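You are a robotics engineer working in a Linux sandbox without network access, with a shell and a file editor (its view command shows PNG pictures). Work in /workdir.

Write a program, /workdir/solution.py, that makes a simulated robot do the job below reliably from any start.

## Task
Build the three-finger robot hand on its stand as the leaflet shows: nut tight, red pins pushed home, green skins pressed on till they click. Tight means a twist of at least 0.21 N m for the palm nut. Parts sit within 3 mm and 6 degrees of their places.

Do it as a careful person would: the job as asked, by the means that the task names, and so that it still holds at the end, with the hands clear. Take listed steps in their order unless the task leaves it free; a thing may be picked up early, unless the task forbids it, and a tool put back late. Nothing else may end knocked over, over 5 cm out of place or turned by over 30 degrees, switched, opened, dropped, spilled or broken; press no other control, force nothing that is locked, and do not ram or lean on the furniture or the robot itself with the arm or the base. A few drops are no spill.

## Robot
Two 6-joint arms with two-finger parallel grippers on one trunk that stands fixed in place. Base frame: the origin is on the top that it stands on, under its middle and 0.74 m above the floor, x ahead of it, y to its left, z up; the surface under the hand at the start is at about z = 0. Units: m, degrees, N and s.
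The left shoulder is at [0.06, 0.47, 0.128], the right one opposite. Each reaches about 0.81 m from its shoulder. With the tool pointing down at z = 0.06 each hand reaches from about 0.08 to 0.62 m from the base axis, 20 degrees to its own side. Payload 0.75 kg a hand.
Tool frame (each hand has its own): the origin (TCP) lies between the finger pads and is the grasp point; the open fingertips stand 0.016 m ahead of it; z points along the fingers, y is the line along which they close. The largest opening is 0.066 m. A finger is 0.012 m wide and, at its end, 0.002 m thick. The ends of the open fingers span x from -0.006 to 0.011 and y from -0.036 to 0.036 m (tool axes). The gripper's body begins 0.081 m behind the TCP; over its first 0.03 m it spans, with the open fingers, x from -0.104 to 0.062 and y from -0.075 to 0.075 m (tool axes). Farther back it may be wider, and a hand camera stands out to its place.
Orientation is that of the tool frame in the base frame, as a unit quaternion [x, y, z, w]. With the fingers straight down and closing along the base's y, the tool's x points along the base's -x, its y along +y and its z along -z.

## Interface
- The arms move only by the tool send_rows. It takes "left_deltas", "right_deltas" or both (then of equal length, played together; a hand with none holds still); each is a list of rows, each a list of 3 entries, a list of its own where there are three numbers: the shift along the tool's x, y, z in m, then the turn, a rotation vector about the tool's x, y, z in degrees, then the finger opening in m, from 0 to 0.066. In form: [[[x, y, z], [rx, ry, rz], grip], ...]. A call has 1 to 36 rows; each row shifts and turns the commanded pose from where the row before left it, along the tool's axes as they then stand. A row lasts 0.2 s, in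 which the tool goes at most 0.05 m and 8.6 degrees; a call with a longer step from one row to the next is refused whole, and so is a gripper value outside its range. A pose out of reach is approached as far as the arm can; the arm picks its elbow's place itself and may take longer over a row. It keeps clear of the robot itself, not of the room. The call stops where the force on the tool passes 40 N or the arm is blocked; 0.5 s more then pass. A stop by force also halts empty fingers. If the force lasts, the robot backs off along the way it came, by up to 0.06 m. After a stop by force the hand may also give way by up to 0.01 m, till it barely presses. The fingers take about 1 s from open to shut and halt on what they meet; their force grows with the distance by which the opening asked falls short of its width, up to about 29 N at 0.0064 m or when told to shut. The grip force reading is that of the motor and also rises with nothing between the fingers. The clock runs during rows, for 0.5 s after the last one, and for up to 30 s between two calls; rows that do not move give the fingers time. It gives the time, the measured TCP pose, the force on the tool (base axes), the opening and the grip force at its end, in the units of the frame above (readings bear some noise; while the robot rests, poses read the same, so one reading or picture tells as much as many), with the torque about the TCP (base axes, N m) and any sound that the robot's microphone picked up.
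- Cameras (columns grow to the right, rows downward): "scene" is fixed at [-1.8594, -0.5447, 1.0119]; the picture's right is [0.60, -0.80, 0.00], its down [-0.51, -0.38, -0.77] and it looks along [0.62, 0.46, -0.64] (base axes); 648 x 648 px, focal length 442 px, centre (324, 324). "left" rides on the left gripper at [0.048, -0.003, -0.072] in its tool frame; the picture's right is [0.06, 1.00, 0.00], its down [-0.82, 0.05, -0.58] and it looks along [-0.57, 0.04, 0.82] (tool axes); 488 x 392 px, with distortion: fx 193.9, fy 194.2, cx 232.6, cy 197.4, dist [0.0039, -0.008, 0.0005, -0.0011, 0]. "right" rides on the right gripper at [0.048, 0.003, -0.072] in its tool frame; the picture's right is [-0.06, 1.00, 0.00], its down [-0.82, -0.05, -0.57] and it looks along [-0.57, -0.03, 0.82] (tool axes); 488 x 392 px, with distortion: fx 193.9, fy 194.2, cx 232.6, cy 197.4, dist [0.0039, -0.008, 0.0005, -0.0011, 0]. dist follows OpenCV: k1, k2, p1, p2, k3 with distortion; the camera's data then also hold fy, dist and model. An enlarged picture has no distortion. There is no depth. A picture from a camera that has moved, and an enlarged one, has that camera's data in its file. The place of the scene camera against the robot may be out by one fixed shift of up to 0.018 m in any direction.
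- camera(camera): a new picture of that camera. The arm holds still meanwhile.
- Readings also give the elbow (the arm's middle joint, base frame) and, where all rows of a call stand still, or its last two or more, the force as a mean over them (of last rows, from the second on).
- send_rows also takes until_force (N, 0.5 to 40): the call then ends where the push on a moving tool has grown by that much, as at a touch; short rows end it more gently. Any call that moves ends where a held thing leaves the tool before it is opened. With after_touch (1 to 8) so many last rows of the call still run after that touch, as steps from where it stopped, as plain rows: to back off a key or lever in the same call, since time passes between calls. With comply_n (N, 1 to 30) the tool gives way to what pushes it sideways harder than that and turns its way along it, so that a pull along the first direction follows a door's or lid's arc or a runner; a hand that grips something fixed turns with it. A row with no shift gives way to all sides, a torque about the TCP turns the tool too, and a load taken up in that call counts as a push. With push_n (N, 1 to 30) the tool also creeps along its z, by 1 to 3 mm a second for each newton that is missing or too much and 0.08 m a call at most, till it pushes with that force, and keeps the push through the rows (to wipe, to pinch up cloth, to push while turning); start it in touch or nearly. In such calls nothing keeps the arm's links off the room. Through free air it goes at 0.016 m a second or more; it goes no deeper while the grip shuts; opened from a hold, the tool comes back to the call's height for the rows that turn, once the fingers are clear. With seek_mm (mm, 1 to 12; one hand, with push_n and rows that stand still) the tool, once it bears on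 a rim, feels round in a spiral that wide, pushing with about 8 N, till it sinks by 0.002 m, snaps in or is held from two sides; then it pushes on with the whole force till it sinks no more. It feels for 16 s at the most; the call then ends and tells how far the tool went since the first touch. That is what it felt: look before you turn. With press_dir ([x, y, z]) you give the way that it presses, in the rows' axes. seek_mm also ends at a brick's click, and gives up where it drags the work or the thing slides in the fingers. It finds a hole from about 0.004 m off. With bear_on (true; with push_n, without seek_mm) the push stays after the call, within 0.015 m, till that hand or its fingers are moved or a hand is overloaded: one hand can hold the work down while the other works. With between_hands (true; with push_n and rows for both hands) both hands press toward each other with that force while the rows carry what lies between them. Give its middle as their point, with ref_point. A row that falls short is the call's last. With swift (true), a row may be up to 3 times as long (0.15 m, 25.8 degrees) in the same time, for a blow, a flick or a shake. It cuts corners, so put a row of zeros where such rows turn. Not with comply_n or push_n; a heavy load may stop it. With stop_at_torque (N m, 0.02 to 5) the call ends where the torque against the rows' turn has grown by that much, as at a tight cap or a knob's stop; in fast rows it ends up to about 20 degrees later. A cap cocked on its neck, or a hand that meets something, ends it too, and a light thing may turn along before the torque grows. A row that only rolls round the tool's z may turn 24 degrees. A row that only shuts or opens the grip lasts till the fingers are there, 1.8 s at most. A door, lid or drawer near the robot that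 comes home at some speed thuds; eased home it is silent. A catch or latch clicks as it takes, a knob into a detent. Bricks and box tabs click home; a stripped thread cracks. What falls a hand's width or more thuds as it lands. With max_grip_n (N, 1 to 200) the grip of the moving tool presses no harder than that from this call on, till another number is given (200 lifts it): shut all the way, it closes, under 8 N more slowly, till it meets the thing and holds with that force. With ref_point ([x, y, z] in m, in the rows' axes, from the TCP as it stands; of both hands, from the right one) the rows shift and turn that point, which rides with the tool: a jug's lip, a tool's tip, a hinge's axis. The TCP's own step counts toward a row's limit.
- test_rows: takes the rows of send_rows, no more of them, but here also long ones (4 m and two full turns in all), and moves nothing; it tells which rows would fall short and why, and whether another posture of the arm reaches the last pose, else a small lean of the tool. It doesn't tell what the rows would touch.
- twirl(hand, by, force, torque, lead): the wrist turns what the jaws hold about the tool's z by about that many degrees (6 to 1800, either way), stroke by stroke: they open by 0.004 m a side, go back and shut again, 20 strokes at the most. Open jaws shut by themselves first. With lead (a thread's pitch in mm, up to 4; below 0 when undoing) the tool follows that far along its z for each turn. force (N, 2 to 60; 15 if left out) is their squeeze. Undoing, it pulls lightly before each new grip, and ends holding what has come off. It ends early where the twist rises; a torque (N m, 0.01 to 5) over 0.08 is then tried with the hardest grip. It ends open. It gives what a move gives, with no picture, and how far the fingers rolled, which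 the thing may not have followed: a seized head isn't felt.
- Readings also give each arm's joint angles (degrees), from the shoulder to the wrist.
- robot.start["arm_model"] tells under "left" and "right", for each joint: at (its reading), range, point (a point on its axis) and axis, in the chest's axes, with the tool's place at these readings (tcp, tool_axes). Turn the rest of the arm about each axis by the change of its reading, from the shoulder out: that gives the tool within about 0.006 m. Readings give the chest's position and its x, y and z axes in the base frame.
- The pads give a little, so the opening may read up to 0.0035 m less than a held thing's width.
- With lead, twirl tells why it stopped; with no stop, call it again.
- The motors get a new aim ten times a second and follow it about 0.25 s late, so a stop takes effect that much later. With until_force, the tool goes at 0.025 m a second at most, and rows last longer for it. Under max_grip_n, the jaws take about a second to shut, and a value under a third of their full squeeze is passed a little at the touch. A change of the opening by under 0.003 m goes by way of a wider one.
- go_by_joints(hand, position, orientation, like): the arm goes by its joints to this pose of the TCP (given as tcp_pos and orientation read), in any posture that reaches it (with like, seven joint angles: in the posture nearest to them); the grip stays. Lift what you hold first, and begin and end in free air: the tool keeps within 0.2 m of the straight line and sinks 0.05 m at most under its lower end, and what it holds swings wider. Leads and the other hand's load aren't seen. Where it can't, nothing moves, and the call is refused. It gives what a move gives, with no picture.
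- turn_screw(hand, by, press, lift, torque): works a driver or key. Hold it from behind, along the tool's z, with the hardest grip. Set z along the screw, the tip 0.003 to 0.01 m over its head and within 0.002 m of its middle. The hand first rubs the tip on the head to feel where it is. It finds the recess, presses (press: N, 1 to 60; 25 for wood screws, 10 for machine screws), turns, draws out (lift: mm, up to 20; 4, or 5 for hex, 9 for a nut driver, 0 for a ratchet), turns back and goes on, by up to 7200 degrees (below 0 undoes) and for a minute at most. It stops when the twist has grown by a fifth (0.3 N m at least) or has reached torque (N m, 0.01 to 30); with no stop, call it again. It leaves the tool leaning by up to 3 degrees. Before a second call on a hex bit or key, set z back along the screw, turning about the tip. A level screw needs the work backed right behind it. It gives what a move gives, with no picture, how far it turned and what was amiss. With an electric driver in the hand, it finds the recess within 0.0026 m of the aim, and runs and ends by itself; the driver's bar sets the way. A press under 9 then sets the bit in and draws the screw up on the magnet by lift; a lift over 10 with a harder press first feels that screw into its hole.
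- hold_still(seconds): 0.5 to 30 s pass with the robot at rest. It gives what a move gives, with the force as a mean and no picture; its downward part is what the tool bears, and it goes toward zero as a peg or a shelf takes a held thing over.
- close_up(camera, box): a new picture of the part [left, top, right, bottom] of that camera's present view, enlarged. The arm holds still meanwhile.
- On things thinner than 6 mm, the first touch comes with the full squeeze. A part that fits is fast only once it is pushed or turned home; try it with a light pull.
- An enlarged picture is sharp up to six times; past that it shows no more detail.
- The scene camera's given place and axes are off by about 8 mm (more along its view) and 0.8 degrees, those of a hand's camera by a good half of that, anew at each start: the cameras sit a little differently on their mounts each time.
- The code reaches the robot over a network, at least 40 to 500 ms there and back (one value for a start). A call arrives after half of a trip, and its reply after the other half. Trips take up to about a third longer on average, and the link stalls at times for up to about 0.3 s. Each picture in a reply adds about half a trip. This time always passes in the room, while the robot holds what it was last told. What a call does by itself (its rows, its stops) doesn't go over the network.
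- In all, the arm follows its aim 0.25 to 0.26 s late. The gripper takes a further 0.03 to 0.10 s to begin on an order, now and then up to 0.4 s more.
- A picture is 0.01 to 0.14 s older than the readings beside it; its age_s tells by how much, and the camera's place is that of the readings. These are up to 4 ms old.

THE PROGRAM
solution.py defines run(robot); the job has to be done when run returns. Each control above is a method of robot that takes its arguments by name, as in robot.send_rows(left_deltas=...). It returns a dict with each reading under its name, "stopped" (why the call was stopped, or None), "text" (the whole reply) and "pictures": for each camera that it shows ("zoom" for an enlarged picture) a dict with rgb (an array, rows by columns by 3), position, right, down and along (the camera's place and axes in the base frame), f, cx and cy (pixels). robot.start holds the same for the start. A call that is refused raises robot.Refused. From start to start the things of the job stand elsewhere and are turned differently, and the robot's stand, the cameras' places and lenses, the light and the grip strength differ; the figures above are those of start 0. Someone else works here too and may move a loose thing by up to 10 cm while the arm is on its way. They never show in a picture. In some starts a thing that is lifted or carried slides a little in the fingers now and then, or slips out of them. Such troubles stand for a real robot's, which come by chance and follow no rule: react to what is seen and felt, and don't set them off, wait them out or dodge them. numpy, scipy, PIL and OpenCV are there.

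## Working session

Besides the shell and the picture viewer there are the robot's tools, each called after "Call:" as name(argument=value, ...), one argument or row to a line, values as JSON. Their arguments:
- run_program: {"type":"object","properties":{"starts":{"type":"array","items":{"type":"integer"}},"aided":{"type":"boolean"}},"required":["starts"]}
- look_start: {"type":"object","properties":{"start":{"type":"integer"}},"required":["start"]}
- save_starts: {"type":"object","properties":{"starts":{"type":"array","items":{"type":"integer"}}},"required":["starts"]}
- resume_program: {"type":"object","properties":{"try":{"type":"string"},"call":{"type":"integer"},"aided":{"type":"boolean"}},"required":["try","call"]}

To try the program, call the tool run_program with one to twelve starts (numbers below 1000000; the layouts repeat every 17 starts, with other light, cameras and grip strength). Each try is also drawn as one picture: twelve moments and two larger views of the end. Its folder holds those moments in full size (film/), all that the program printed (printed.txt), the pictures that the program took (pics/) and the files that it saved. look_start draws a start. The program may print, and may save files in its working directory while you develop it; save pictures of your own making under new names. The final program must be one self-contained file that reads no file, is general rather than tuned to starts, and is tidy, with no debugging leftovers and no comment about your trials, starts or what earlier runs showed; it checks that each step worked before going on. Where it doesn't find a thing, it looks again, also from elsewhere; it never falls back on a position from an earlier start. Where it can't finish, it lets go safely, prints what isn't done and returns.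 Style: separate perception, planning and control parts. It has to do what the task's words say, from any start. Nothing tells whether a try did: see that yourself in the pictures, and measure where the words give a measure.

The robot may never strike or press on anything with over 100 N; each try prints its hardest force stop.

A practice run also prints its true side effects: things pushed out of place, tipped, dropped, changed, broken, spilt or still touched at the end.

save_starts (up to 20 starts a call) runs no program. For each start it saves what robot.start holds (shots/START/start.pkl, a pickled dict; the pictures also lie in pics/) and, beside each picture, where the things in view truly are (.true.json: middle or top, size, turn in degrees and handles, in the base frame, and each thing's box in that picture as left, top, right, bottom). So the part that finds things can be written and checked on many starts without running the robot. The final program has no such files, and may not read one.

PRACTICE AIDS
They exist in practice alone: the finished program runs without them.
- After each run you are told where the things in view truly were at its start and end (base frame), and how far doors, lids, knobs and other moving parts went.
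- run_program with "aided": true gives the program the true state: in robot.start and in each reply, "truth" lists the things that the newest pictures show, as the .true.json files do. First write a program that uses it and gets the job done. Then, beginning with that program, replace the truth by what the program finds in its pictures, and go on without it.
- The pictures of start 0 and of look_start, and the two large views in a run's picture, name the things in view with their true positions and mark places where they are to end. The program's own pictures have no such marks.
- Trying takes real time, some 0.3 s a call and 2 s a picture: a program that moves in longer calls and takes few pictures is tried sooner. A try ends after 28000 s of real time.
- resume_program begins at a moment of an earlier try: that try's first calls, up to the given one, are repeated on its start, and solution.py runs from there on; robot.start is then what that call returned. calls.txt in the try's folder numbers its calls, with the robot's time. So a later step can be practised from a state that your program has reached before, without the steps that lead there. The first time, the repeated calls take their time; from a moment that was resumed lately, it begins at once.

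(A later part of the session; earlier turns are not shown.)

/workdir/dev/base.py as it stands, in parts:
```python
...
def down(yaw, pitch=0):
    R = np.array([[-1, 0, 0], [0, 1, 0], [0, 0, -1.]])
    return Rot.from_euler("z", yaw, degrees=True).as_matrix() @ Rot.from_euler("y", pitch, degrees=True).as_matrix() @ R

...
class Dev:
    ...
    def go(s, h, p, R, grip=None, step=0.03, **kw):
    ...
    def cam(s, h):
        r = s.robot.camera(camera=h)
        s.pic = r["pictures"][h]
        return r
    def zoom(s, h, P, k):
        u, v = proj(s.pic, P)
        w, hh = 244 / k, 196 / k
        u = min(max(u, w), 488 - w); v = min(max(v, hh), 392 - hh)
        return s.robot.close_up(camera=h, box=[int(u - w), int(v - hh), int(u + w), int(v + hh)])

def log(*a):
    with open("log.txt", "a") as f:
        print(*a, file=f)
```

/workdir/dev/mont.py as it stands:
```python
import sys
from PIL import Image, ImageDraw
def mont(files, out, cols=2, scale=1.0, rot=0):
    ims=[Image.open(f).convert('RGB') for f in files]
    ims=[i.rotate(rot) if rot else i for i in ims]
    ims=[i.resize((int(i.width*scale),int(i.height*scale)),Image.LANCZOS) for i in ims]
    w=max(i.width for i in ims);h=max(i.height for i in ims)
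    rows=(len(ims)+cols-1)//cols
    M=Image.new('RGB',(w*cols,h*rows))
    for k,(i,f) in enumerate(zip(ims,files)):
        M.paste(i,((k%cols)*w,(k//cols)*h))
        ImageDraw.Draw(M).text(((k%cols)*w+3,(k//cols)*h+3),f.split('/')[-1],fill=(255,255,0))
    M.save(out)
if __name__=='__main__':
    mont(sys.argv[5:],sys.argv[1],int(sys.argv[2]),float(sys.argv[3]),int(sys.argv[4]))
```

View /tmp/m.png

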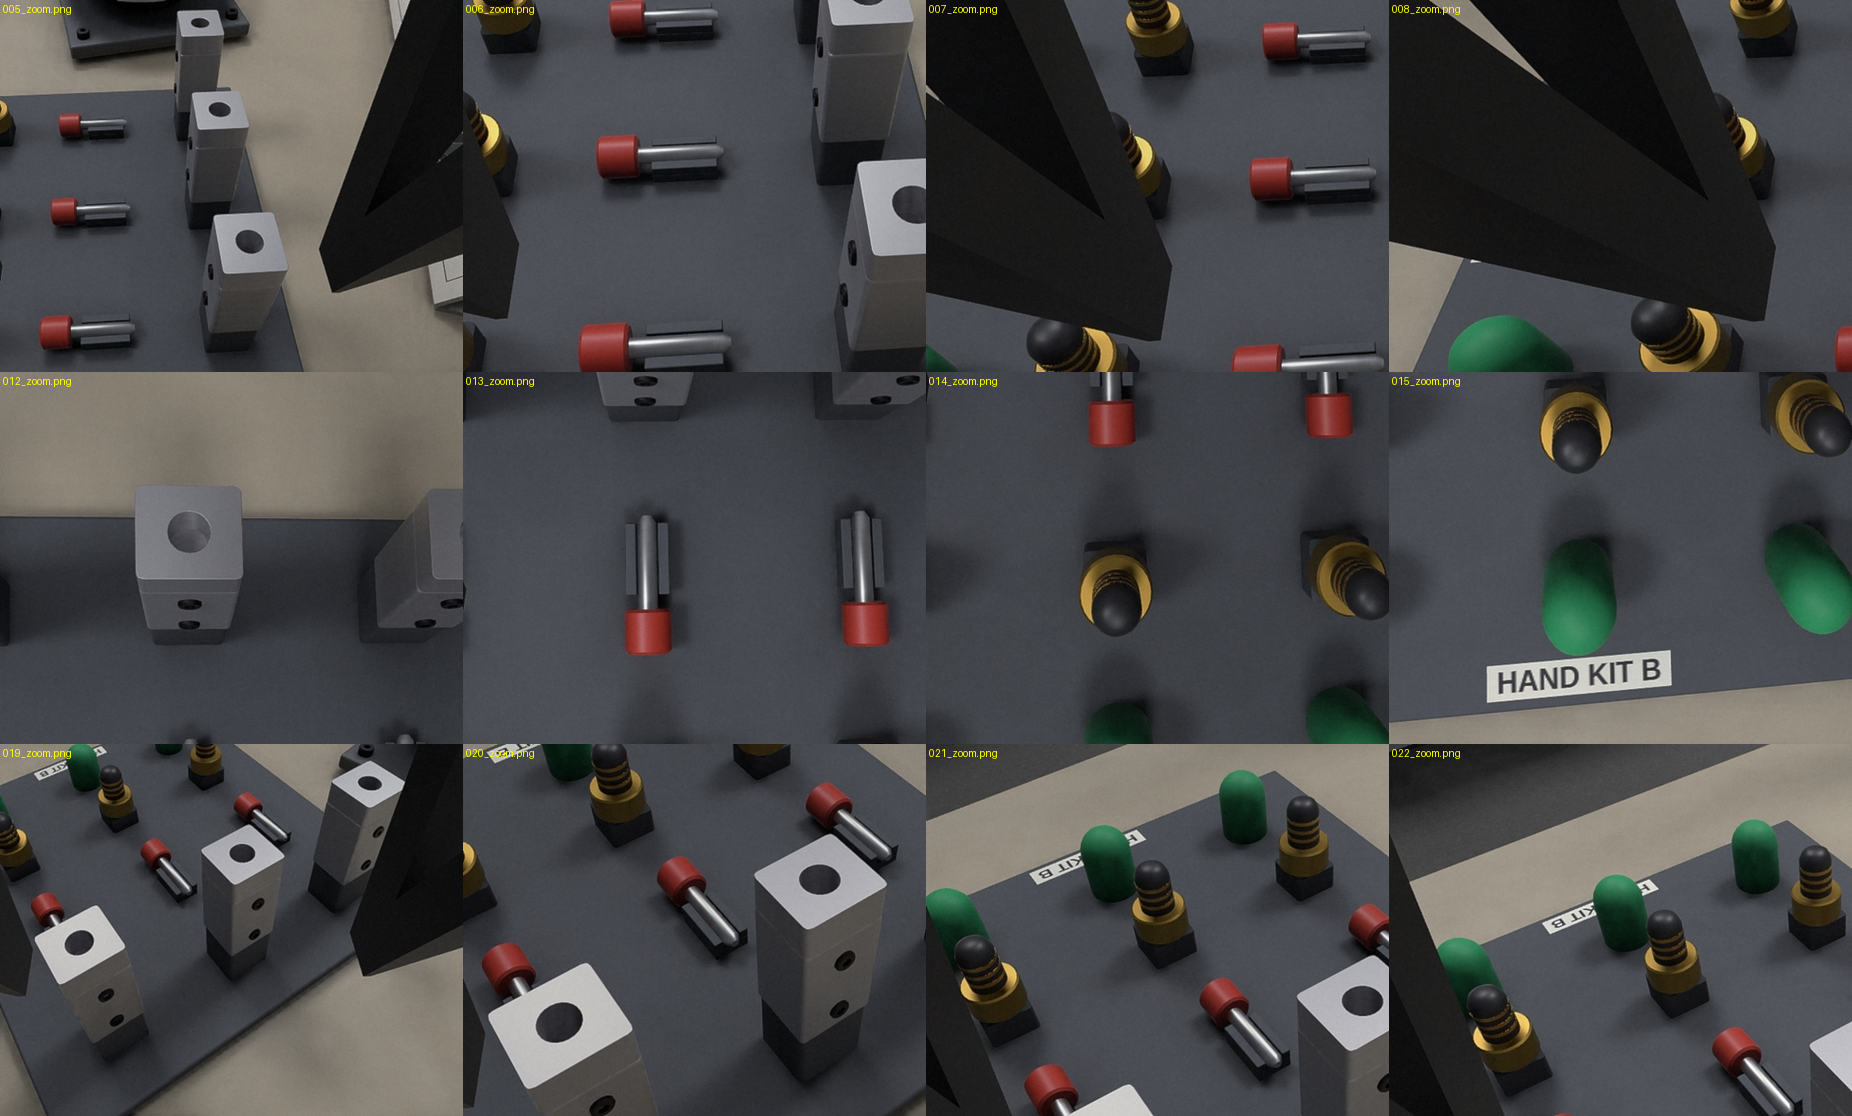

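View /tmp/m2.png

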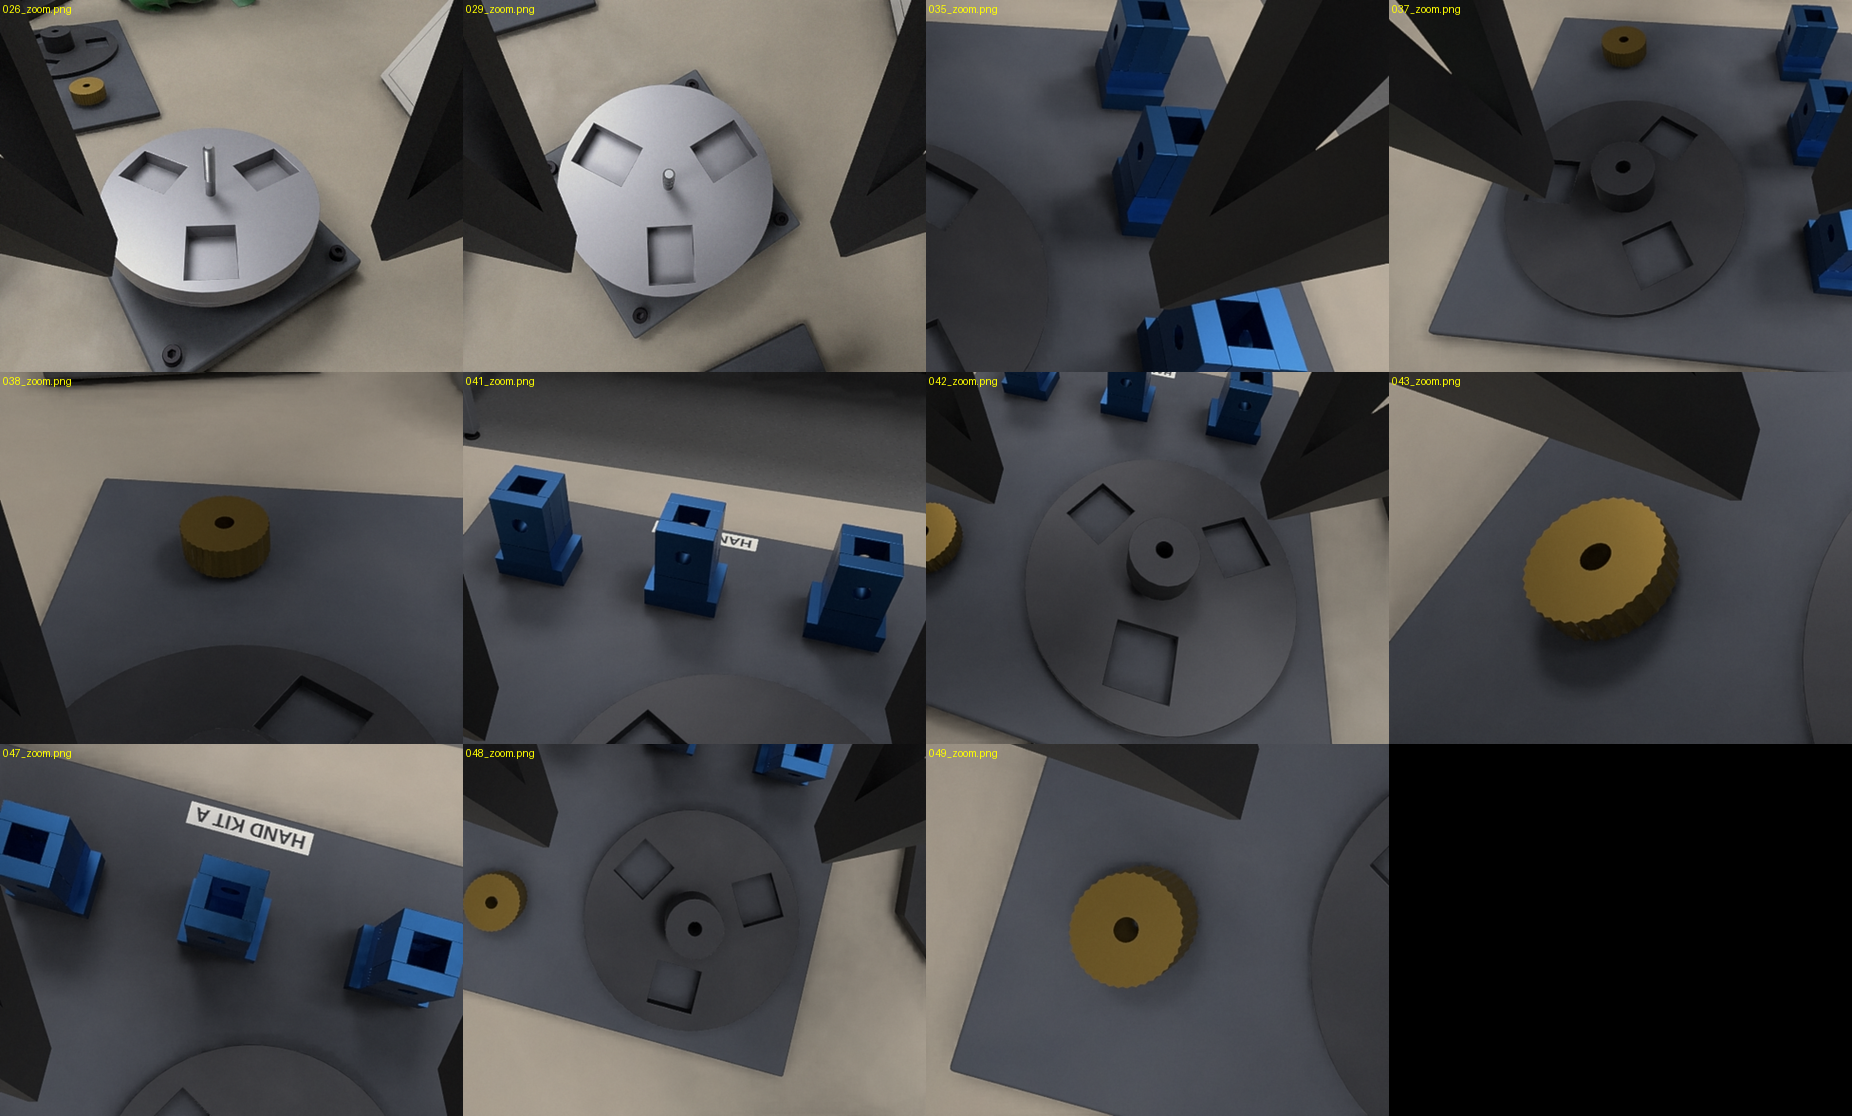

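```bash
cd /workdir; cat dev/base.py > solution.py; cat >> solution.py <<'EOF'

def run(robot):
    import time
    d = Dev(robot)
    rec = []
    h = "right"
    def note(tag, r):
        rec.append((tag, d.cmd[h], {k: v for k, v in r.items() if k not in ("pictures", "truth", "text")}, time.time()))
    P = np.array([0.183, -0.08, 0.14]); R = down(70)
    d.go(h, [0.2, -0.2, 0.2], down(40))
    note("go", d.go(h, P, R))
    for t in (0.5, 0.5, 1, 1, 2, 4, 8, 16):
        note("hold", robot.hold_still(seconds=t))
    for ax in range(3):
        for s in [1] * 8 + [-1] * 16 + [1] * 8:
            P = P + np.eye(3)[ax] * s * 0.001
            note("step%d" % ax, d.go(h, P, R))
    for s in [1] * 6 + [-1] * 12 + [1] * 6:
        R = Rot.from_euler("z", s * 0.3, degrees=True).as_matrix() @ R
        note("yaw", d.go(h, P, R))
    rng = np.random.default_rng(0)
    for i in range(40):
        Pn = P + rng.uniform(-0.015, 0.015, 3); Rn = Rot.from_rotvec(rng.uniform(-4, 4, 3), degrees=True).as_matrix() @ R
        note("rand", d.go(h, Pn, Rn, step=0.01))
        note("rhold", robot.hold_still(seconds=1))
    pickle.dump((rec, robot.start["arm_model"]), open("rec.pkl", "wb"))
EOF
```

```text
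(no output)
```

Call:
run_program(
  starts=[0],
  aided=true,
)

```text
start 0: the program ran to its end; ended at 285 s after 210 calls; force stops 0; side effects: none; picture: runs/006_start0/film.png
truly, at the start (base frame, m): palm stand middle [0.183, -0.051, 0.042], turned -82.0 degrees; palm cover middle [0.128, 0.25, 0.019], turned -93.0 degrees; knuckle middle [0.03, 0.283, 0.028], turned -93.0 degrees; finger link middle [0.2, -0.202, 0.042], turned -91.0 degrees; hinge pin middle [0.143, -0.201, 0.014], turned -91.0 degrees; knuckle middle [0.027, 0.217, 0.028], turned -93.0 degrees; finger link middle [0.199, -0.264, 0.042], turned -91.0 degrees; hinge pin middle [0.142, -0.263, 0.014], turned -91.0 degrees; knuckle middle [0.024, 0.151, 0.028], turned -93.0 degrees; finger link middle [0.197, -0.326, 0.042], turned -91.0 degrees; hinge pin middle [0.14, -0.325, 0.014], turned -91.0 degrees; fingertip skin middle [0.043, -0.26, 0.02], turned -91.0 degrees; fingertip skin middle [0.041, -0.322, 0.02], turned -91.0 degrees; backdrop cloth middle [0.324, 0.408, 0.02], its own corners [[0.223, 0.483, 0.005], [0.269, 0.387, 0.001], [0.374, 0.317, 0.001], [0.364, 0.528, 0.001]], 28% lying open; robot hand leaflet middle [0.451, -0.154, 0.133], turned -108.0 degrees; finger kit board middle [0.119, -0.262, 0.015], turned -91.0 degrees
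truly, at the end (base frame, m): palm stand middle [0.183, -0.051, 0.042], turned -82.0 degrees; palm cover middle [0.128, 0.25, 0.019], turned -93.0 degrees; knuckle middle [0.03, 0.283, 0.028], turned -93.0 degrees; finger link middle [0.2, -0.202, 0.042], turned -91.0 degrees; knuckle middle [0.027, 0.217, 0.028], turned -93.0 degrees; finger link middle [0.199, -0.264, 0.042], turned -91.0 degrees; knuckle middle [0.024, 0.151, 0.028], turned -93.0 degrees; finger link middle [0.197, -0.326, 0.042], turned -91.0 degrees; palm nut middle [0.14, 0.144, 0.014], turned -93.0 degrees; fingertip skin middle [0.043, -0.26, 0.02], turned -91.0 degrees; fingertip skin middle [0.041, -0.322, 0.02], turned -91.0 degrees; backdrop cloth middle [0.324, 0.408, 0.02], its own corners [[0.223, 0.483, 0.005], [0.269, 0.387, 0.001], [0.374, 0.317, 0.001], [0.364, 0.528, 0.001]], 28% lying open; finger kit board middle [0.119, -0.262, 0.015], turned -91.0 degrees; robot hand leaflet middle [0.451, -0.154, 0.133], turned -108.0 degrees; knuckle kit board middle [0.089, 0.214, 0.008], turned -93.0 degrees
```

```bash
cd /workdir; cat > dev/kin.py <<'EOF'
import numpy as np
from scipy.spatial.transform import Rotation as Rot
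class Kin:
    def __init__(s, m, chest=np.array([0,0,0.128])):
        keep=[i for i,a in enumerate(m['axis']) if np.linalg.norm(a)>0.5]
        s.keep=keep
        s.q0=np.radians(np.array(m['at'])[keep]); s.pt=np.array(m['point'])[keep]+chest
        s.ax=np.array(m['axis'])[keep]; s.ax/=np.linalg.norm(s.ax,axis=1)[:,None]
        s.p=np.array(m['tcp'])+chest; s.R=Rot.from_matrix(np.array(m['tool_axes']).T).as_matrix()
    def fk(s,q):
        R=np.eye(3); t=np.zeros(3); A=[];P=[]
        for j in range(6):
            A.append(R@s.ax[j]); P.append(R@s.pt[j]+t)
            Rj=Rot.from_rotvec(s.ax[j]*(q[j]-s.q0[j])).as_matrix()
            t=t+R@(s.pt[j]-Rj@s.pt[j]); R=R@Rj
        p=R@s.p+t; A=np.array(A);P=np.array(P)
        J=np.vstack([np.cross(A,p-P).T,A.T])
        return p,R@s.R,J
    def ik(s,p,R,q):
        q=q.copy()
        for i in range(20):
            p0,R0,J=s.fk(q)
            e=np.r_[p-p0,Rot.from_matrix(R@R0.T).as_rotvec()]
            q+=np.linalg.solve(J,e)
            if np.abs(e).max()<1e-8: break
        return q
EOF
cat > /tmp/a.py <<'EOF'
import pickle,sys,numpy as np
sys.path.insert(0,'/workdir/dev')
from kin import *
np.set_printoptions(precision=2,suppress=True,linewidth=200)
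rec,am=pickle.load(open('runs/006_start0/rec.pkl','rb'))
K=Kin(am['right'])
print(rec[-1][3]-rec[0][3])
for i,(tag,(p,R),r,t) in enumerate(rec):
    if not(i<30 or 75<i<96 or 105<i<120 or 129<=i<145): continue
    qm=np.radians(np.array(r['right_joint angles'])[K.keep])
    pm=np.array(r['right_tcp_pos']);Rm=Rot.from_quat(r['right_orientation']).as_matrix()
    q2=K.ik(pm,Rm,qm); qc=K.ik(p,R,qm)
    print(tag,r['clock'],(pm-p)*1000,'cmd-q',np.degrees(qc-q2),np.degrees(qm),r['right_force'])
EOF
python3 /tmp/a.py
```

```text
231.26142382621765
go 4.1 [ 0.  -3.2 -1. ] cmd-q [ 0.06  0.16 -0.43  0.16 -0.29 -0.34] [72.5 11.2 92.7 -0.2 76.8  2.8] [-2.9, -9.5, -1.7]
hold 5.3 [-0.3 -2.2 -1.2] cmd-q [-0.1   0.01 -0.25  0.32 -0.29 -0.38] [72.6 11.4 92.5 -0.3 76.7  2.8] [-3.3, -8.5, -1.7]
hold 6.6 [-0.2 -1.8 -1. ] cmd-q [-0.1  -0.06 -0.12  0.32 -0.36 -0.38] [72.6 11.4 92.4 -0.3 76.7  2.8] [-2.0, -8.3, -1.2]
hold 8.3 [ 0.  -1.3 -0.8] cmd-q [-0.09 -0.05 -0.09  0.3  -0.23 -0.36] [72.6 11.4 92.3 -0.3 76.7  2.8] [-1.6, -6.5, -0.4]
hold 10.1 [ 0.1 -0.9 -0.7] cmd-q [-0.09 -0.12  0.03  0.3  -0.28 -0.37] [72.6 11.4 92.3 -0.3 76.7  2.8] [-0.9, -7.4, -0.2]
hold 12.9 [-0.1 -0.6 -0.4] cmd-q [-0.13 -0.15  0.12  0.3  -0.35 -0.4 ] [72.6 11.5 92.2 -0.3 76.7  2.8] [-1.0, -4.5, 0.4]
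hold 17.6 [ 0.  -0.1 -0.4] cmd-q [-0.14 -0.24  0.26  0.3  -0.39 -0.32] [72.6 11.6 92.1 -0.3 76.7  2.8] [-1.7, -4.2, 0.5]
hold 26.4 [-0.1  0.6 -1.1] cmd-q [-0.18 -0.39  0.33  0.3  -0.31 -0.36] [72.7 11.7 92.  -0.3 76.6  2.8] [-0.4, -2.9, 0.4]
hold 43.1 [-0.1  0.7 -1.9] cmd-q [-0.19 -0.44  0.25  0.3  -0.18 -0.37] [72.7 11.8 92.  -0.3 76.6  2.8] [-0.9, -1.5, 0.3]
step0 44.1 [-1.   0.7 -1.9] cmd-q [-0.31 -0.39  0.18  0.3  -0.16 -0.33] [72.7 11.8 92.  -0.3 76.6  2.8] [-1.3, -1.1, -0.9]
step0 45.1 [-0.7  0.3 -1.9] cmd-q [-0.25 -0.34  0.1   0.3  -0.13 -0.27] [72.5 11.8 92.  -0.3 76.6  2.5] [-1.0, -1.9, 1.0]
step0 46.1 [-1.6  0.3 -1.9] cmd-q [-0.37 -0.29  0.03  0.3  -0.11 -0.39] [72.5 11.8 92.  -0.3 76.6  2.5] [-1.3, -2.0, 0.0]
step0 47.0 [-1.8  0.2 -2. ] cmd-q [-0.39 -0.26 -0.03  0.3  -0.08 -0.41] [72.4 11.8 92.  -0.3 76.6  2.4] [-3.4, -6.5, -2.5]
step0 48.0 [-1.4 -0.3 -1.7] cmd-q [-0.32 -0.18 -0.08  0.3  -0.11 -0.34] [72.2 11.9 91.9 -0.3 76.6  2.2] [-1.3, -2.0, 0.3]
step0 49.0 [-1.6 -0.5 -1.8] cmd-q [-0.34 -0.14 -0.16  0.31 -0.07 -0.36] [72.1 11.9 91.9 -0.3 76.6  2.1] [-1.8, -3.9, 0.0]
step0 50.0 [-1.3 -0.8 -1.9] cmd-q [-0.28 -0.11 -0.23  0.31 -0.03 -0.3 ] [71.9 11.9 91.9 -0.3 76.6  1.9] [-1.1, -1.7, 0.1]
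step0 50.9 [-1.6 -0.9 -1.9] cmd-q [-0.32 -0.07 -0.28  0.31 -0.02 -0.5 ] [71.8 11.9 91.9 -0.3 76.6  1.9] [-2.0, -6.1, -0.1]
step0 51.9 [-0.6 -0.9 -1.8] cmd-q [-0.18 -0.12 -0.18  0.31 -0.06 -0.37] [71.8 11.9 91.9 -0.3 76.7  1.9] [-1.1, -5.4, -1.7]
step0 52.9 [ 0.3 -0.8 -1.7] cmd-q [-0.07 -0.19 -0.07  0.31 -0.11 -0.09] [71.8 11.9 91.8 -0.3 76.7  1.9] [-1.0, -3.8, -1.6]
step0 53.9 [ 0.8 -0.4 -1.5] cmd-q [-0.02 -0.28  0.1   0.31 -0.18 -0.04] [71.9 11.9 91.8 -0.3 76.7  1.9] [1.5, -1.1, -0.2]
step0 54.8 [ 0.9 -0.1 -1.6] cmd-q [-0.02 -0.34  0.17  0.31 -0.19 -0.04] [72.  11.9 91.8 -0.3 76.7  2. ] [1.3, -0.9, -0.1]
step0 55.8 [ 0.8  0.  -1.7] cmd-q [-0.04 -0.36  0.17  0.3  -0.18 -0.06] [72.1 11.9 91.8 -0.3 76.7  2.2] [-0.7, -1.1, -1.0]
step0 56.8 [ 0.8  0.3 -1.8] cmd-q [-0.05 -0.42  0.23  0.3  -0.18 -0.07] [72.3 11.9 91.8 -0.3 76.7  2.3] [0.5, -0.6, 0.0]
step0 57.7 [ 0.4  1.  -1.9] cmd-q [-0.18 -0.57  0.42  0.4  -0.3  -0.22] [72.5 11.9 91.8 -0.3 76.7  2.5] [1.8, 4.7, 3.3]
step0 58.7 [ 1.3  0.9 -2.1] cmd-q [-0.05 -0.61  0.44  0.4  -0.27 -0.09] [72.5 11.9 91.8 -0.3 76.7  2.6] [1.4, 3.8, 1.6]
step0 59.7 [ 1.4  1.  -1.9] cmd-q [-0.01 -0.68  0.58  0.32 -0.43 -0.03] [72.6 11.9 91.9 -0.3 76.7  2.7] [0.6, 0.6, 0.6]
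step0 60.6 [ 1.   1.1 -2.1] cmd-q [-0.06 -0.68  0.55  0.32 -0.4  -0.09] [72.8 11.9 91.9 -0.3 76.7  2.9] [1.5, 3.6, 2.0]
step0 61.6 [ 1.6  1.  -2.4] cmd-q [ 0.02 -0.71  0.53  0.32 -0.35 -0.  ] [72.9 11.9 91.9 -0.3 76.7  2.9] [2.6, 5.3, 3.2]
step0 62.6 [ 2.7  0.9 -2.5] cmd-q [ 0.17 -0.76  0.57  0.32 -0.35  0.15] [72.9 11.9 92.  -0.3 76.7  2.9] [2.4, 4.6, 2.5]
step0 63.6 [ 2.2  1.2 -2.8] cmd-q [ 0.05 -0.84  0.63  0.41 -0.39 -0.15] [73.1 11.9 92.  -0.3 76.7  3.2] [1.9, 4.1, 0.7]
step2 109.2 [ 0.2 -2.1 -7.5] cmd-q [-0.04 -0.69 -0.52  0.32  0.1  -0.06] [72.5 11.9 92.3 -0.4 77.   2.6] [-0.9, -5.1, -4.1]
step2 110.2 [ 0.  -2.5 -8.1] cmd-q [-0.06 -0.73 -0.57  0.34  0.04 -0.08] [72.6 11.9 92.2 -0.4 77.2  2.6] [-1.0, -5.9, -4.5]
step2 111.2 [ 0.2 -1.8 -7. ] cmd-q [-0.05 -0.71 -0.39  0.32 -0.01 -0.07] [72.6 11.8 91.8 -0.4 77.6  2.6] [-1.2, -5.4, -4.6]
step2 112.2 [ 0.1 -2.2 -7.7] cmd-q [-0.05 -0.76 -0.45  0.34 -0.05 -0.08] [72.6 11.8 91.7 -0.4 77.7  2.6] [-1.7, -5.1, -4.5]
step2 113.1 [ 0.3 -2.  -8.6] cmd-q [-0.04 -0.85 -0.51  0.34  0.09 -0.16] [72.6 11.8 91.7 -0.4 77.8  2.6] [-0.3, -3.4, -3.7]
step2 114.1 [ 0.3 -1.8 -7.3] cmd-q [-0.04 -0.83 -0.28  0.34 -0.16 -0.16] [72.6 11.8 91.6 -0.4 77.8  2.6] [-0.2, -2.9, -2.5]
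step2 115.1 [ 0.3 -1.6 -6.1] cmd-q [-0.05 -0.81 -0.06  0.34 -0.39 -0.17] [72.6 11.8 91.6 -0.4 77.8  2.6] [-0.5, -1.5, -2.3]
step2 116.1 [ 0.1 -1.6 -4.7] cmd-q [-0.07 -0.64 -0.03  0.31 -0.43 -0.18] [72.6 11.8 91.6 -0.4 77.8  2.6] [-0.2, -3.2, -1.5]
step2 117.0 [ 0.2 -1.3 -3.5] cmd-q [-0.1  -0.59  0.13  0.39 -0.56 -0.14] [72.6 11.8 91.6 -0.4 77.7  2.6] [-1.0, -3.4, -1.2]
step2 118.0 [ 0.7  0.  -2.6] cmd-q [-0.1  -0.54  0.24  0.42 -0.31 -0.15] [72.6 11.8 91.5 -0.4 77.4  2.6] [0.9, 1.4, 1.5]
step2 119.0 [ 0.8  0.6 -1.6] cmd-q [-0.07 -0.56  0.47  0.32 -0.44 -0.1 ] [72.6 11.8 91.6 -0.4 77.1  2.6] [1.9, 3.2, 3.0]
step2 120.0 [ 0.8  0.6 -0.8] cmd-q [-0.07 -0.53  0.58  0.32 -0.59 -0.1 ] [72.6 11.8 91.6 -0.4 77.1  2.6] [1.1, 3.4, 2.0]
step2 120.9 [ 0.6  0.5 -1.1] cmd-q [-0.09 -0.51  0.5   0.32 -0.52 -0.12] [72.6 11.8 91.8 -0.4 76.9  2.6] [2.4, 5.2, 3.8]
step2 121.9 [ 0.6 -0.1 -1.2] cmd-q [-0.07 -0.41  0.34  0.32 -0.46 -0.1 ] [72.6 11.8 92.1 -0.4 76.6  2.6] [2.0, 5.3, 2.8]
step2 122.9 [ 0.5 -0.3 -0.4] cmd-q [-0.07 -0.33  0.39  0.32 -0.59 -0.1 ] [72.6 11.8 92.1 -0.4 76.6  2.6] [0.7, 2.2, 1.7]
step2 123.8 [0.7 0.2 0.4] cmd-q [-0.1  -0.34  0.55  0.39 -0.66 -0.15] [72.6 11.8 92.2 -0.4 76.4  2.6] [1.1, 3.1, 2.7]
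step2 124.8 [0.7 0.4 0.7] cmd-q [-0.1  -0.26  0.5   0.37 -0.52 -0.14] [72.6 11.8 92.3 -0.4 76.2  2.6] [1.6, 4.5, 3.1]
step2 125.8 [0.8 1.1 1.2] cmd-q [-0.11 -0.26  0.6   0.35 -0.46 -0.24] [72.6 11.8 92.4 -0.4 76.   2.6] [0.3, 2.7, 4.2]
step2 126.8 [0.7 0.9 1.3] cmd-q [-0.11 -0.21  0.55  0.35 -0.46 -0.24] [72.6 11.8 92.5 -0.4 75.8  2.6] [1.7, 3.7, 3.6]
step2 127.7 [0.8 1.5 1.9] cmd-q [-0.11 -0.19  0.64  0.33 -0.41 -0.15] [72.6 11.8 92.6 -0.4 75.5  2.6] [1.1, 3.3, 4.3]
yaw 138.4 [-0.7 -1.3 -5.1] cmd-q [-0.17 -0.47 -0.35  0.27  0.04 -0.37] [72.6 11.9 92.5 -0.2 76.4  2.2] [-2.5, -4.7, -3.6]
yaw 139.4 [-0.6 -1.1 -4.9] cmd-q [-0.16 -0.5  -0.26  0.27 -0.02 -0.67] [72.6 11.9 92.5 -0.2 76.4  2.2] [-1.4, -4.4, -3.4]
yaw 140.5 [-0.3 -1.2 -4. ] cmd-q [-0.13 -0.56 -0.    0.3  -0.38 -0.53] [72.6 11.9 92.3 -0.3 76.7  1.8] [-0.9, -1.6, 0.0]
yaw 141.4 [ 0. -1. -4.] cmd-q [-0.14 -0.55 -0.01  0.37 -0.28 -0.53] [72.6 11.9 92.3 -0.4 76.6  1.5] [-1.8, -5.1, -2.2]
yaw 142.4 [-0.3 -0.7 -3.8] cmd-q [-0.15 -0.53  0.    0.28 -0.25 -0.4 ] [72.6 11.9 92.3 -0.3 76.6  1. ] [-1.1, -2.1, -1.5]
yaw 143.4 [-0.3 -0.5 -3.9] cmd-q [-0.19 -0.52 -0.05  0.35 -0.13 -0.16] [72.6 11.9 92.2 -0.3 76.6  1. ] [-1.2, -2.0, -1.1]
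yaw 144.3 [-0.1 -0.9 -3.7] cmd-q [-0.12 -0.61  0.12  0.3  -0.46 -0.2 ] [72.6 11.9 92.2 -0.3 76.8  1.4] [-1.4, -5.1, -2.6]
yaw 145.3 [-0.1 -0.8 -3.5] cmd-q [-0.11 -0.51  0.03  0.28 -0.3   0.12] [72.6 11.9 92.2 -0.3 76.8  1.5] [-2.0, -5.0, -2.4]
yaw 146.3 [-0.3 -0.7 -3.4] cmd-q [-0.11 -0.58  0.14  0.21 -0.43  0.28] [72.6 11.9 92.2 -0.2 76.8  1.6] [-0.5, -0.1, 0.1]
yaw 147.3 [-0.2 -0.6 -3.4] cmd-q [-0.1  -0.6   0.17  0.21 -0.44  0.59] [72.6 11.9 92.2 -0.2 76.8  1.6] [-0.4, 1.0, -0.1]
yaw 148.2 [ 0.  -0.7 -3.4] cmd-q [-0.1  -0.53  0.08  0.27 -0.33 -0.12] [72.6 11.9 92.2 -0.3 76.8  2.5] [-0.8, -4.4, -2.1]
yaw 149.2 [-0.2 -0.7 -3.3] cmd-q [-0.13 -0.52  0.08  0.27 -0.34  0.16] [72.6 11.9 92.1 -0.3 76.8  2.5] [-1.8, -4.0, -1.6]
yaw 150.2 [-0.4 -0.6 -3.3] cmd-q [-0.08 -0.54  0.11  0.11 -0.37  0.45] [72.6 11.9 92.1 -0.2 76.8  2.6] [0.0, 0.6, 1.6]
yaw 151.1 [-0.1 -0.6 -3.2] cmd-q [-0.11 -0.54  0.13  0.26 -0.37 -0.31] [72.6 11.9 92.1 -0.2 76.8  3.5] [-1.5, -4.2, -2.4]
rand 161.1 [-0.11 -2.19  0.27] cmd-q [-0.07  0.46 -0.6   0.32  0.24 -0.21] [71.3 13.5 92.   0.6 79.  -2.1] [-3.5, -10.4, -2.4]
rhold 162.8 [ 0.19 -1.89  0.47] cmd-q [-0.08  0.46 -0.56  0.39  0.29 -0.23] [71.2 13.5 91.9  0.7 79.  -2.3] [-3.9, -7.5, -1.4]
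rand 164.2 [ -0.1    1.12 -11.11] cmd-q [-0.3  -1.91  0.57  0.53 -0.53  0.05] [71.  12.9 92.1  3.1 74.3  3.6] [3.6, 11.6, -0.1]
rhold 166.0 [ -0.1    1.32 -11.11] cmd-q [-0.26 -1.8   0.4   0.41 -0.25  0.04] [70.9 12.8 92.2  3.2 74.1  3.6] [3.6, 10.7, 0.7]
rand 167.3 [-2.32 -0.81 -9.59] cmd-q [-0.39 -1.18 -0.29  0.24 -0.14 -0.57] [69.9 12.7 91.   1.6 81.5 -0.7] [-1.9, -3.6, -4.6]
rhold 169.1 [-1.92 -0.51 -8.69] cmd-q [-0.36 -1.22 -0.06  0.25 -0.33 -0.54] [69.9 12.7 90.9  1.6 81.6 -0.7] [-1.9, -2.9, -3.7]
rand 170.5 [0.71 0.92 5.35] cmd-q [ 0.    0.36  0.55  0.12 -0.46 -0.1 ] [73.  13.  91.7  0.3 78.1  1.8] [1.0, 1.7, 3.6]
rhold 172.2 [0.41 0.72 4.15] cmd-q [ 0.    0.3   0.41  0.04 -0.34 -0.09] [73.  13.1 91.8  0.3 78.1  1.8] [-0.5, 0.9, 2.5]
rand 173.8 [  0.64   1.39 -11.72] cmd-q [-0.21 -2.11  0.65  0.5  -0.64 -0.07] [70.8 10.5 92.9  2.2 75.7 -1.2] [3.4, 10.6, 0.7]
rhold 175.6 [  0.64   1.19 -11.62] cmd-q [-0.21 -2.07  0.62  0.5  -0.64 -0.16] [70.8 10.4 92.9  2.3 75.7 -1.2] [3.3, 10.2, 0.1]
rand 176.9 [1.25 1.33 5.35] cmd-q [-0.04  0.15  0.85  0.32 -0.72  0.18] [71.3 10.5 94.7  0.4 73.   2.4] [1.4, 1.0, 4.6]
rhold 178.7 [0.75 1.63 4.15] cmd-q [-0.17  0.02  0.79  0.42 -0.6   0.03] [71.4 10.6 94.7  0.4 72.9  2.4] [-0.1, 0.1, 4.2]
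rand 180.2 [ 1.32 -2.58 -0.32] cmd-q [ 0.1   0.36 -0.58  0.38  0.18  0.02] [72.8 13.4 86.9 -0.1 81.   4.3] [-3.2, -11.4, -3.2]
rhold 181.9 [ 0.62 -2.88  0.08] cmd-q [-0.03  0.31 -0.44  0.48 -0.14 -0.19] [72.9 13.4 86.8 -0.2 81.3  4.4] [-3.2, -10.1, -2.8]
rand 183.3 [-0.33  2.56 -9.75] cmd-q [-0.3  -2.16  1.09  0.31 -0.92 -0.44] [72.7 10.6 95.9 -1.4 71.8  2.1] [2.8, 12.3, 0.4]
rhold 185.1 [ -0.43   1.86 -10.35] cmd-q [-0.24 -2.02  0.78  0.22 -0.67 -0.35] [72.7 10.5 96.1 -1.4 71.7  2.1] [2.6, 11.5, 0.5]
```

```bash
cd /workdir; cat dev/base.py > solution.py; cat >> solution.py <<'EOF'

def run(robot):
    import time
    d = Dev(robot)
    rec = []
    def keep(tag, r):
        rec.append((tag, {k: v for k, v in d.last.items() if k not in ("pictures", "truth", "text")}, list(r["pictures"].values())[0]))
        log(tag, time.time())
    d.go("right", [0.25, -0.3, 0.33], down(0))
    d.go("left", [0.25, 0.3, 0.33], down(0))
    for h, y in (("right", -1), ("left", 1)):
        d.go(h, [0.3, y * 0.2, 0.33], down(0, -25))
        for g in (0.066, 0.044, 0.022, 0.0):
            d.go(h, *d.cmd[h], grip=g)
            d.last = robot.hold_still(seconds=1)
            keep((h, g, "wide"), d.cam(h))
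            keep((h, g, "zoom"), robot.close_up(camera=h, box=[122, 100, 366, 296]))
    d.go("right", [0.22, -0.1, 0.25], down(90), grip=0.022)
    d.go("left", [0.22, 0.2, 0.33], down(-90, -40), grip=0.066)
    for yaw in (90, 0, -45):
        d.go("right", [0.22, -0.1, 0.25], down(yaw), grip=0.022)
        keep(("side", yaw, "wide"), d.cam("left"))
        keep(("side", yaw, "zoom"), d.zoom("left", [0.22, -0.1, 0.29], 2.5))
    pickle.dump(rec, open("rec.pkl", "wb"))
EOF
```

```text
(no output)
```

Call:
run_program(
  starts=[1,2,3,4],
  aided=true,
)

```text
start 1: the program ran to its end; ended at 48 s after 47 calls; force stops 0; side effects: none; picture: runs/007_start1/film.png
truly, at the start (base frame, m): palm stand middle [0.159, -0.057, 0.042], turned -75.0 degrees; palm cover middle [0.153, 0.257, 0.019], turned -94.0 degrees; knuckle middle [0.055, 0.292, 0.028], turned -94.0 degrees; finger link middle [0.225, -0.205, 0.042], turned -90.0 degrees; hinge pin middle [0.168, -0.205, 0.014], turned -90.0 degrees; knuckle middle [0.05, 0.227, 0.028], turned -94.0 degrees; finger link middle [0.224, -0.267, 0.042], turned -90.0 degrees; hinge pin middle [0.167, -0.267, 0.014], turned -90.0 degrees; knuckle middle [0.045, 0.161, 0.028], turned -94.0 degrees; finger link middle [0.224, -0.329, 0.042], turned -90.0 degrees; hinge pin middle [0.167, -0.329, 0.014], turned -90.0 degrees; palm nut middle [0.162, 0.15, 0.014], turned -94.0 degrees; fingertip skin middle [0.069, -0.204, 0.02], turned -90.0 degrees; fingertip skin middle [0.068, -0.266, 0.02], turned -90.0 degrees; fingertip skin middle [0.068, -0.328, 0.02], turned -90.0 degrees; backdrop cloth middle [0.324, 0.408, 0.02], its own corners [[0.223, 0.483, 0.005], [0.269, 0.387, 0.001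], [0.374, 0.317, 0.001], [0.364, 0.528, 0.001]], 28% lying open
truly, at the end (base frame, m): palm stand middle [0.159, -0.057, 0.042], turned -75.0 degrees; palm cover middle [0.153, 0.257, 0.019], turned -94.0 degrees; knuckle middle [0.055, 0.292, 0.028], turned -94.0 degrees; finger link middle [0.225, -0.205, 0.042], turned -90.0 degrees; hinge pin middle [0.168, -0.205, 0.014], turned -90.0 degrees; sensor core middle [0.113, -0.205, 0.026], turned -90.0 degrees; knuckle middle [0.05, 0.227, 0.028], turned -94.0 degrees; finger link middle [0.224, -0.267, 0.042], turned -90.0 degrees; hinge pin middle [0.167, -0.267, 0.014], turned -90.0 degrees; sensor core middle [0.112, -0.267, 0.026], turned -90.0 degrees; knuckle middle [0.045, 0.161, 0.028], turned -94.0 degrees; finger link middle [0.224, -0.329, 0.042], turned -90.0 degrees; hinge pin middle [0.167, -0.329, 0.014], turned -90.0 degrees; sensor core middle [0.112, -0.329, 0.026], turned -90.0 degrees; palm nut middle [0.162, 0.15, 0.014], turned -94.0 degrees; fingertip skin middle [0.069, -0.204, 0.02], turned -90.0 degrees

start 2: the program ran to its end; ended at 48 s after 47 calls; force stops 0; side effects: none; picture: runs/007_start2/film.png
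truly, at the start (base frame, m): palm stand middle [0.197, -0.037, 0.042], turned -67.0 degrees; palm cover middle [0.132, 0.238, 0.019], turned -94.0 degrees; knuckle middle [0.034, 0.273, 0.028], turned -94.0 degrees; finger link middle [0.225, -0.216, 0.042], turned -94.0 degrees; hinge pin middle [0.168, -0.212, 0.014], turned -94.0 degrees; knuckle middle [0.03, 0.207, 0.028], turned -94.0 degrees; finger link middle [0.22, -0.278, 0.042], turned -94.0 degrees; hinge pin middle [0.164, -0.274, 0.014], turned -94.0 degrees; knuckle middle [0.026, 0.141, 0.028], turned -94.0 degrees; finger link middle [0.216, -0.34, 0.042], turned -94.0 degrees; hinge pin middle [0.159, -0.336, 0.014], turned -94.0 degrees; backdrop cloth middle [0.324, 0.408, 0.02], its own corners [[0.223, 0.483, 0.005], [0.269, 0.387, 0.001], [0.374, 0.317, 0.001], [0.364, 0.528, 0.001]], 28% lying open; finger kit board middle [0.141, -0.272, 0.015], turned -94.0 degrees; robot hand leaflet middle [0.459, -0.072, 0.133], turned -88.0 degrees
truly, at the end (base frame, m): palm stand middle [0.197, -0.037, 0.042], turned -67.0 degrees; palm cover middle [0.132, 0.238, 0.019], turned -94.0 degrees; knuckle middle [0.034, 0.273, 0.028], turned -94.0 degrees; finger link middle [0.225, -0.216, 0.042], turned -94.0 degrees; hinge pin middle [0.168, -0.212, 0.014], turned -94.0 degrees; sensor core middle [0.113, -0.208, 0.026], turned -94.0 degrees; knuckle middle [0.03, 0.207, 0.028], turned -94.0 degrees; finger link middle [0.22, -0.278, 0.042], turned -94.0 degrees; hinge pin middle [0.164, -0.274, 0.014], turned -94.0 degrees; sensor core middle [0.109, -0.27, 0.026], turned -94.0 degrees; knuckle middle [0.026, 0.141, 0.028], turned -94.0 degrees; finger link middle [0.216, -0.34, 0.042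], turned -94.0 degrees; hinge pin middle [0.159, -0.336, 0.014], turned -94.0 degrees; sensor core middle [0.104, -0.332, 0.026], turned -94.0 degrees; palm nut middle [0.142, 0.131, 0.014], turned -94.0 degrees; fingertip skin middle [0.069, -0.205, 0.02], turned -94.0 degrees

start 3: the program ran to its end; ended at 42 s after 47 calls; force stops 0; side effects: none; picture: runs/007_start3/film.png
truly, at the start (base frame, m): palm stand middle [0.14, -0.01, 0.042], turned -101.0 degrees; palm cover middle [0.155, 0.242, 0.019], turned -94.0 degrees; knuckle middle [0.057, 0.276, 0.028], turned -94.0 degrees; finger link middle [0.206, -0.204, 0.042], turned -90.0 degrees; knuckle middle [0.052, 0.211, 0.028], turned -94.0 degrees; finger link middle [0.206, -0.266, 0.042], turned -90.0 degrees; knuckle middle [0.048, 0.145, 0.028], turned -94.0 degrees; finger link middle [0.206, -0.328, 0.042], turned -90.0 degrees; fingertip skin middle [0.05, -0.203, 0.02], turned -90.0 degrees; fingertip skin middle [0.05, -0.265, 0.02], turned -90.0 degrees; fingertip skin middle [0.05, -0.327, 0.02], turned -90.0 degrees; backdrop cloth middle [0.324, 0.408, 0.02], its own corners [[0.223, 0.483, 0.005], [0.269, 0.387, 0.001], [0.374, 0.317, 0.001], [0.364, 0.528, 0.001]], 28% lying open; finger kit board middle [0.126, -0.266, 0.015], turned -90.0 degrees; robot hand leaflet middle [0.444, -0.072, 0.133], turned -73.0 degrees; knuckle kit board middle [0.114, 0.206, 0.008], turned -94.0 degrees
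truly, at the end (base frame, m): palm stand middle [0.14, -0.01, 0.042], turned -101.0 degrees; palm cover middle [0.155, 0.242, 0.019], turned -94.0 degrees; knuckle middle [0.057, 0.276, 0.028], turned -94.0 degrees; finger link middle [0.206, -0.204, 0.042], turned -90.0 degrees; hinge pin middle [0.149, -0.204, 0.014], turned -90.0 degrees; sensor core middle [0.094, -0.204, 0.026], turned -90.0 degrees; knuckle middle [0.052, 0.211, 0.028], turned -94.0 degrees; finger link middle [0.206, -0.266, 0.042], turned -90.0 degrees; hinge pin middle [0.149, -0.266, 0.014], turned -90.0 degrees; sensor core middle [0.094, -0.266, 0.026], turned -90.0 degrees; knuckle middle [0.048, 0.145, 0.028], turned -94.0 degrees; finger link middle [0.206, -0.328, 0.042], turned -90.0 degrees; hinge pin middle [0.149, -0.328, 0.014], turned -90.0 degrees; sensor core middle [0.094, -0.328, 0.026], turned -90.0 degrees; fingertip skin middle [0.05, -0.203, 0.02], turned -90.0 degrees; fingertip skin middle [0.05, -0.265, 0.02], turned -90.0 degrees

start 4: the program ran to its end; ended at 47 s after 47 calls; force stops 0; side effects: none; picture: runs/007_start4/film.png
truly, at the start (base frame, m): palm stand middle [0.135, -0.04, 0.042], turned -92.0 degrees; palm cover middle [0.158, 0.248, 0.019], turned -97.0 degrees; knuckle middle [0.063, 0.289, 0.028], turned -97.0 degrees; finger link middle [0.18, -0.204, 0.042], turned -89.0 degrees; knuckle middle [0.054, 0.223, 0.028], turned -97.0 degrees; finger link middle [0.18, -0.266, 0.042], turned -89.0 degrees; knuckle middle [0.045, 0.158, 0.028], turned -97.0 degrees; finger link middle [0.181, -0.328, 0.042], turned -89.0 degrees; backdrop cloth middle [0.324, 0.408, 0.02], its own corners [[0.223, 0.483, 0.005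], [0.269, 0.387, 0.001], [0.374, 0.317, 0.001], [0.364, 0.528, 0.001]], 28% lying open; finger kit board middle [0.1, -0.267, 0.015], turned -89.0 degrees; knuckle kit board middle [0.116, 0.215, 0.008], turned -97.0 degrees; robot hand leaflet middle [0.462, -0.008, 0.133], turned -95.0 degrees
truly, at the end (base frame, m): palm stand middle [0.135, -0.04, 0.042], turned -92.0 degrees; palm cover middle [0.158, 0.248, 0.019], turned -97.0 degrees; finger link middle [0.18, -0.204, 0.042], turned -89.0 degrees; hinge pin middle [0.123, -0.205, 0.014], turned -89.0 degrees; sensor core middle [0.068, -0.205, 0.026], turned -89.0 degrees; finger link middle [0.18, -0.266, 0.042], turned -89.0 degrees; hinge pin middle [0.123, -0.267, 0.014], turned -89.0 degrees; sensor core middle [0.068, -0.267, 0.026], turned -89.0 degrees; knuckle middle [0.045, 0.158, 0.028], turned -97.0 degrees; finger link middle [0.181, -0.328, 0.042], turned -89.0 degrees; hinge pin middle [0.124, -0.329, 0.014], turned -89.0 degrees; sensor core middle [0.069, -0.329, 0.026], turned -89.0 degrees; palm nut middle [0.161, 0.141, 0.014], turned -97.0 degrees; fingertip skin middle [0.024, -0.206, 0.02], turned -89.0 degrees; fingertip skin middle [0.024, -0.268, 0.02], turned -89.0 degrees; fingertip skin middle [0.025, -0.33, 0.02], turned -89.0 degrees
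```

```bash
cd /workdir; ls runs; for d in runs/*start[1-4]; do grep -v "^go" $d/log.txt | sed -n '1p;2p;3p;$p'; done
```

```text
002_start0
003_start0
004_start0
005_start0
006_start0
007_start1
007_start2
007_start3
007_start4
('right', 0.066, 'wide') 1798013689.2264373
('right', 0.066, 'zoom') 1798013691.0481486
('right', 0.044, 'wide') 1798013695.8369408
('side', -45, 'zoom') 1798013751.1831582
('right', 0.066, 'wide') 1798013689.2303956
('right', 0.066, 'zoom') 1798013690.943846
('right', 0.044, 'wide') 1798013694.9310818
('side', -45, 'zoom') 1798013747.4952917
('right', 0.066, 'wide') 1798013690.2753003
('right', 0.066, 'zoom') 1798013691.507973
('right', 0.044, 'wide') 1798013695.2563298
('side', -45, 'zoom') 1798013744.765178
('right', 0.066, 'wide') 1798013690.6306593
('right', 0.066, 'zoom') 1798013692.1822686
('right', 0.044, 'wide') 1798013696.1595666
('side', -45, 'zoom') 1798013748.115242
```

```bash
cd /workdir; cat > /tmp/a.py <<'EOF'
import pickle,sys,numpy as np
from PIL import Image
sys.path.insert(0,'/workdir/dev')
from mont import mont
rec=pickle.load(open('runs/007_start1/rec.pkl','rb'))
fs=[]
for i,(tag,r,p) in enumerate(rec):
    f='/tmp/g%d_%s.png'%(i,'_'.join(map(str,tag)))
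    Image.fromarray(p['rgb']).save(f)
    if (tag[0]=='right' and tag[2]=='zoom') or (tag[0]=='side' and tag[2]=='zoom') or i==6: fs.append(f)
    if tag[2]=='zoom': print(tag,r['right_finger_gap'],r['left_finger_gap'],p['f'],p['cx'],p['cy'])
    if i==0: print(p['f'],p['fy'],p['cx'],p['cy'],p['dist'])
mont(fs,'/tmp/m.png',4,0.95,180)
EOF
python3 /tmp/a.py
```

```text
193.9 194.2 232.6 197.4 [ 0.0039 -0.008   0.0005 -0.0011  0.    ]
('right', 0.066, 'zoom') 0.066 0.066 386.9 220.4 194.9
('right', 0.044, 'zoom') 0.0439 0.066 386.9 220.4 194.9
('right', 0.022, 'zoom') 0.022 0.066 386.9 220.4 194.9
('right', 0.0, 'zoom') 0.0 0.066 386.9 220.4 194.9
('left', 0.066, 'zoom') 0.0 0.066 386.9 220.4 194.9
('left', 0.044, 'zoom') 0.0 0.0439 386.9 220.4 194.9
('left', 0.022, 'zoom') 0.0 0.022 386.9 220.4 194.9
('left', 0.0, 'zoom') 0.0 0.0 386.9 220.4 194.9
('side', 90, 'zoom') 0.022 0.066 484.3 263.6 143.3
('side', 0, 'zoom') 0.022 0.066 485.5 263.6 141.8
('side', -45, 'zoom') 0.022 0.066 482.9 262.3 140.8
```

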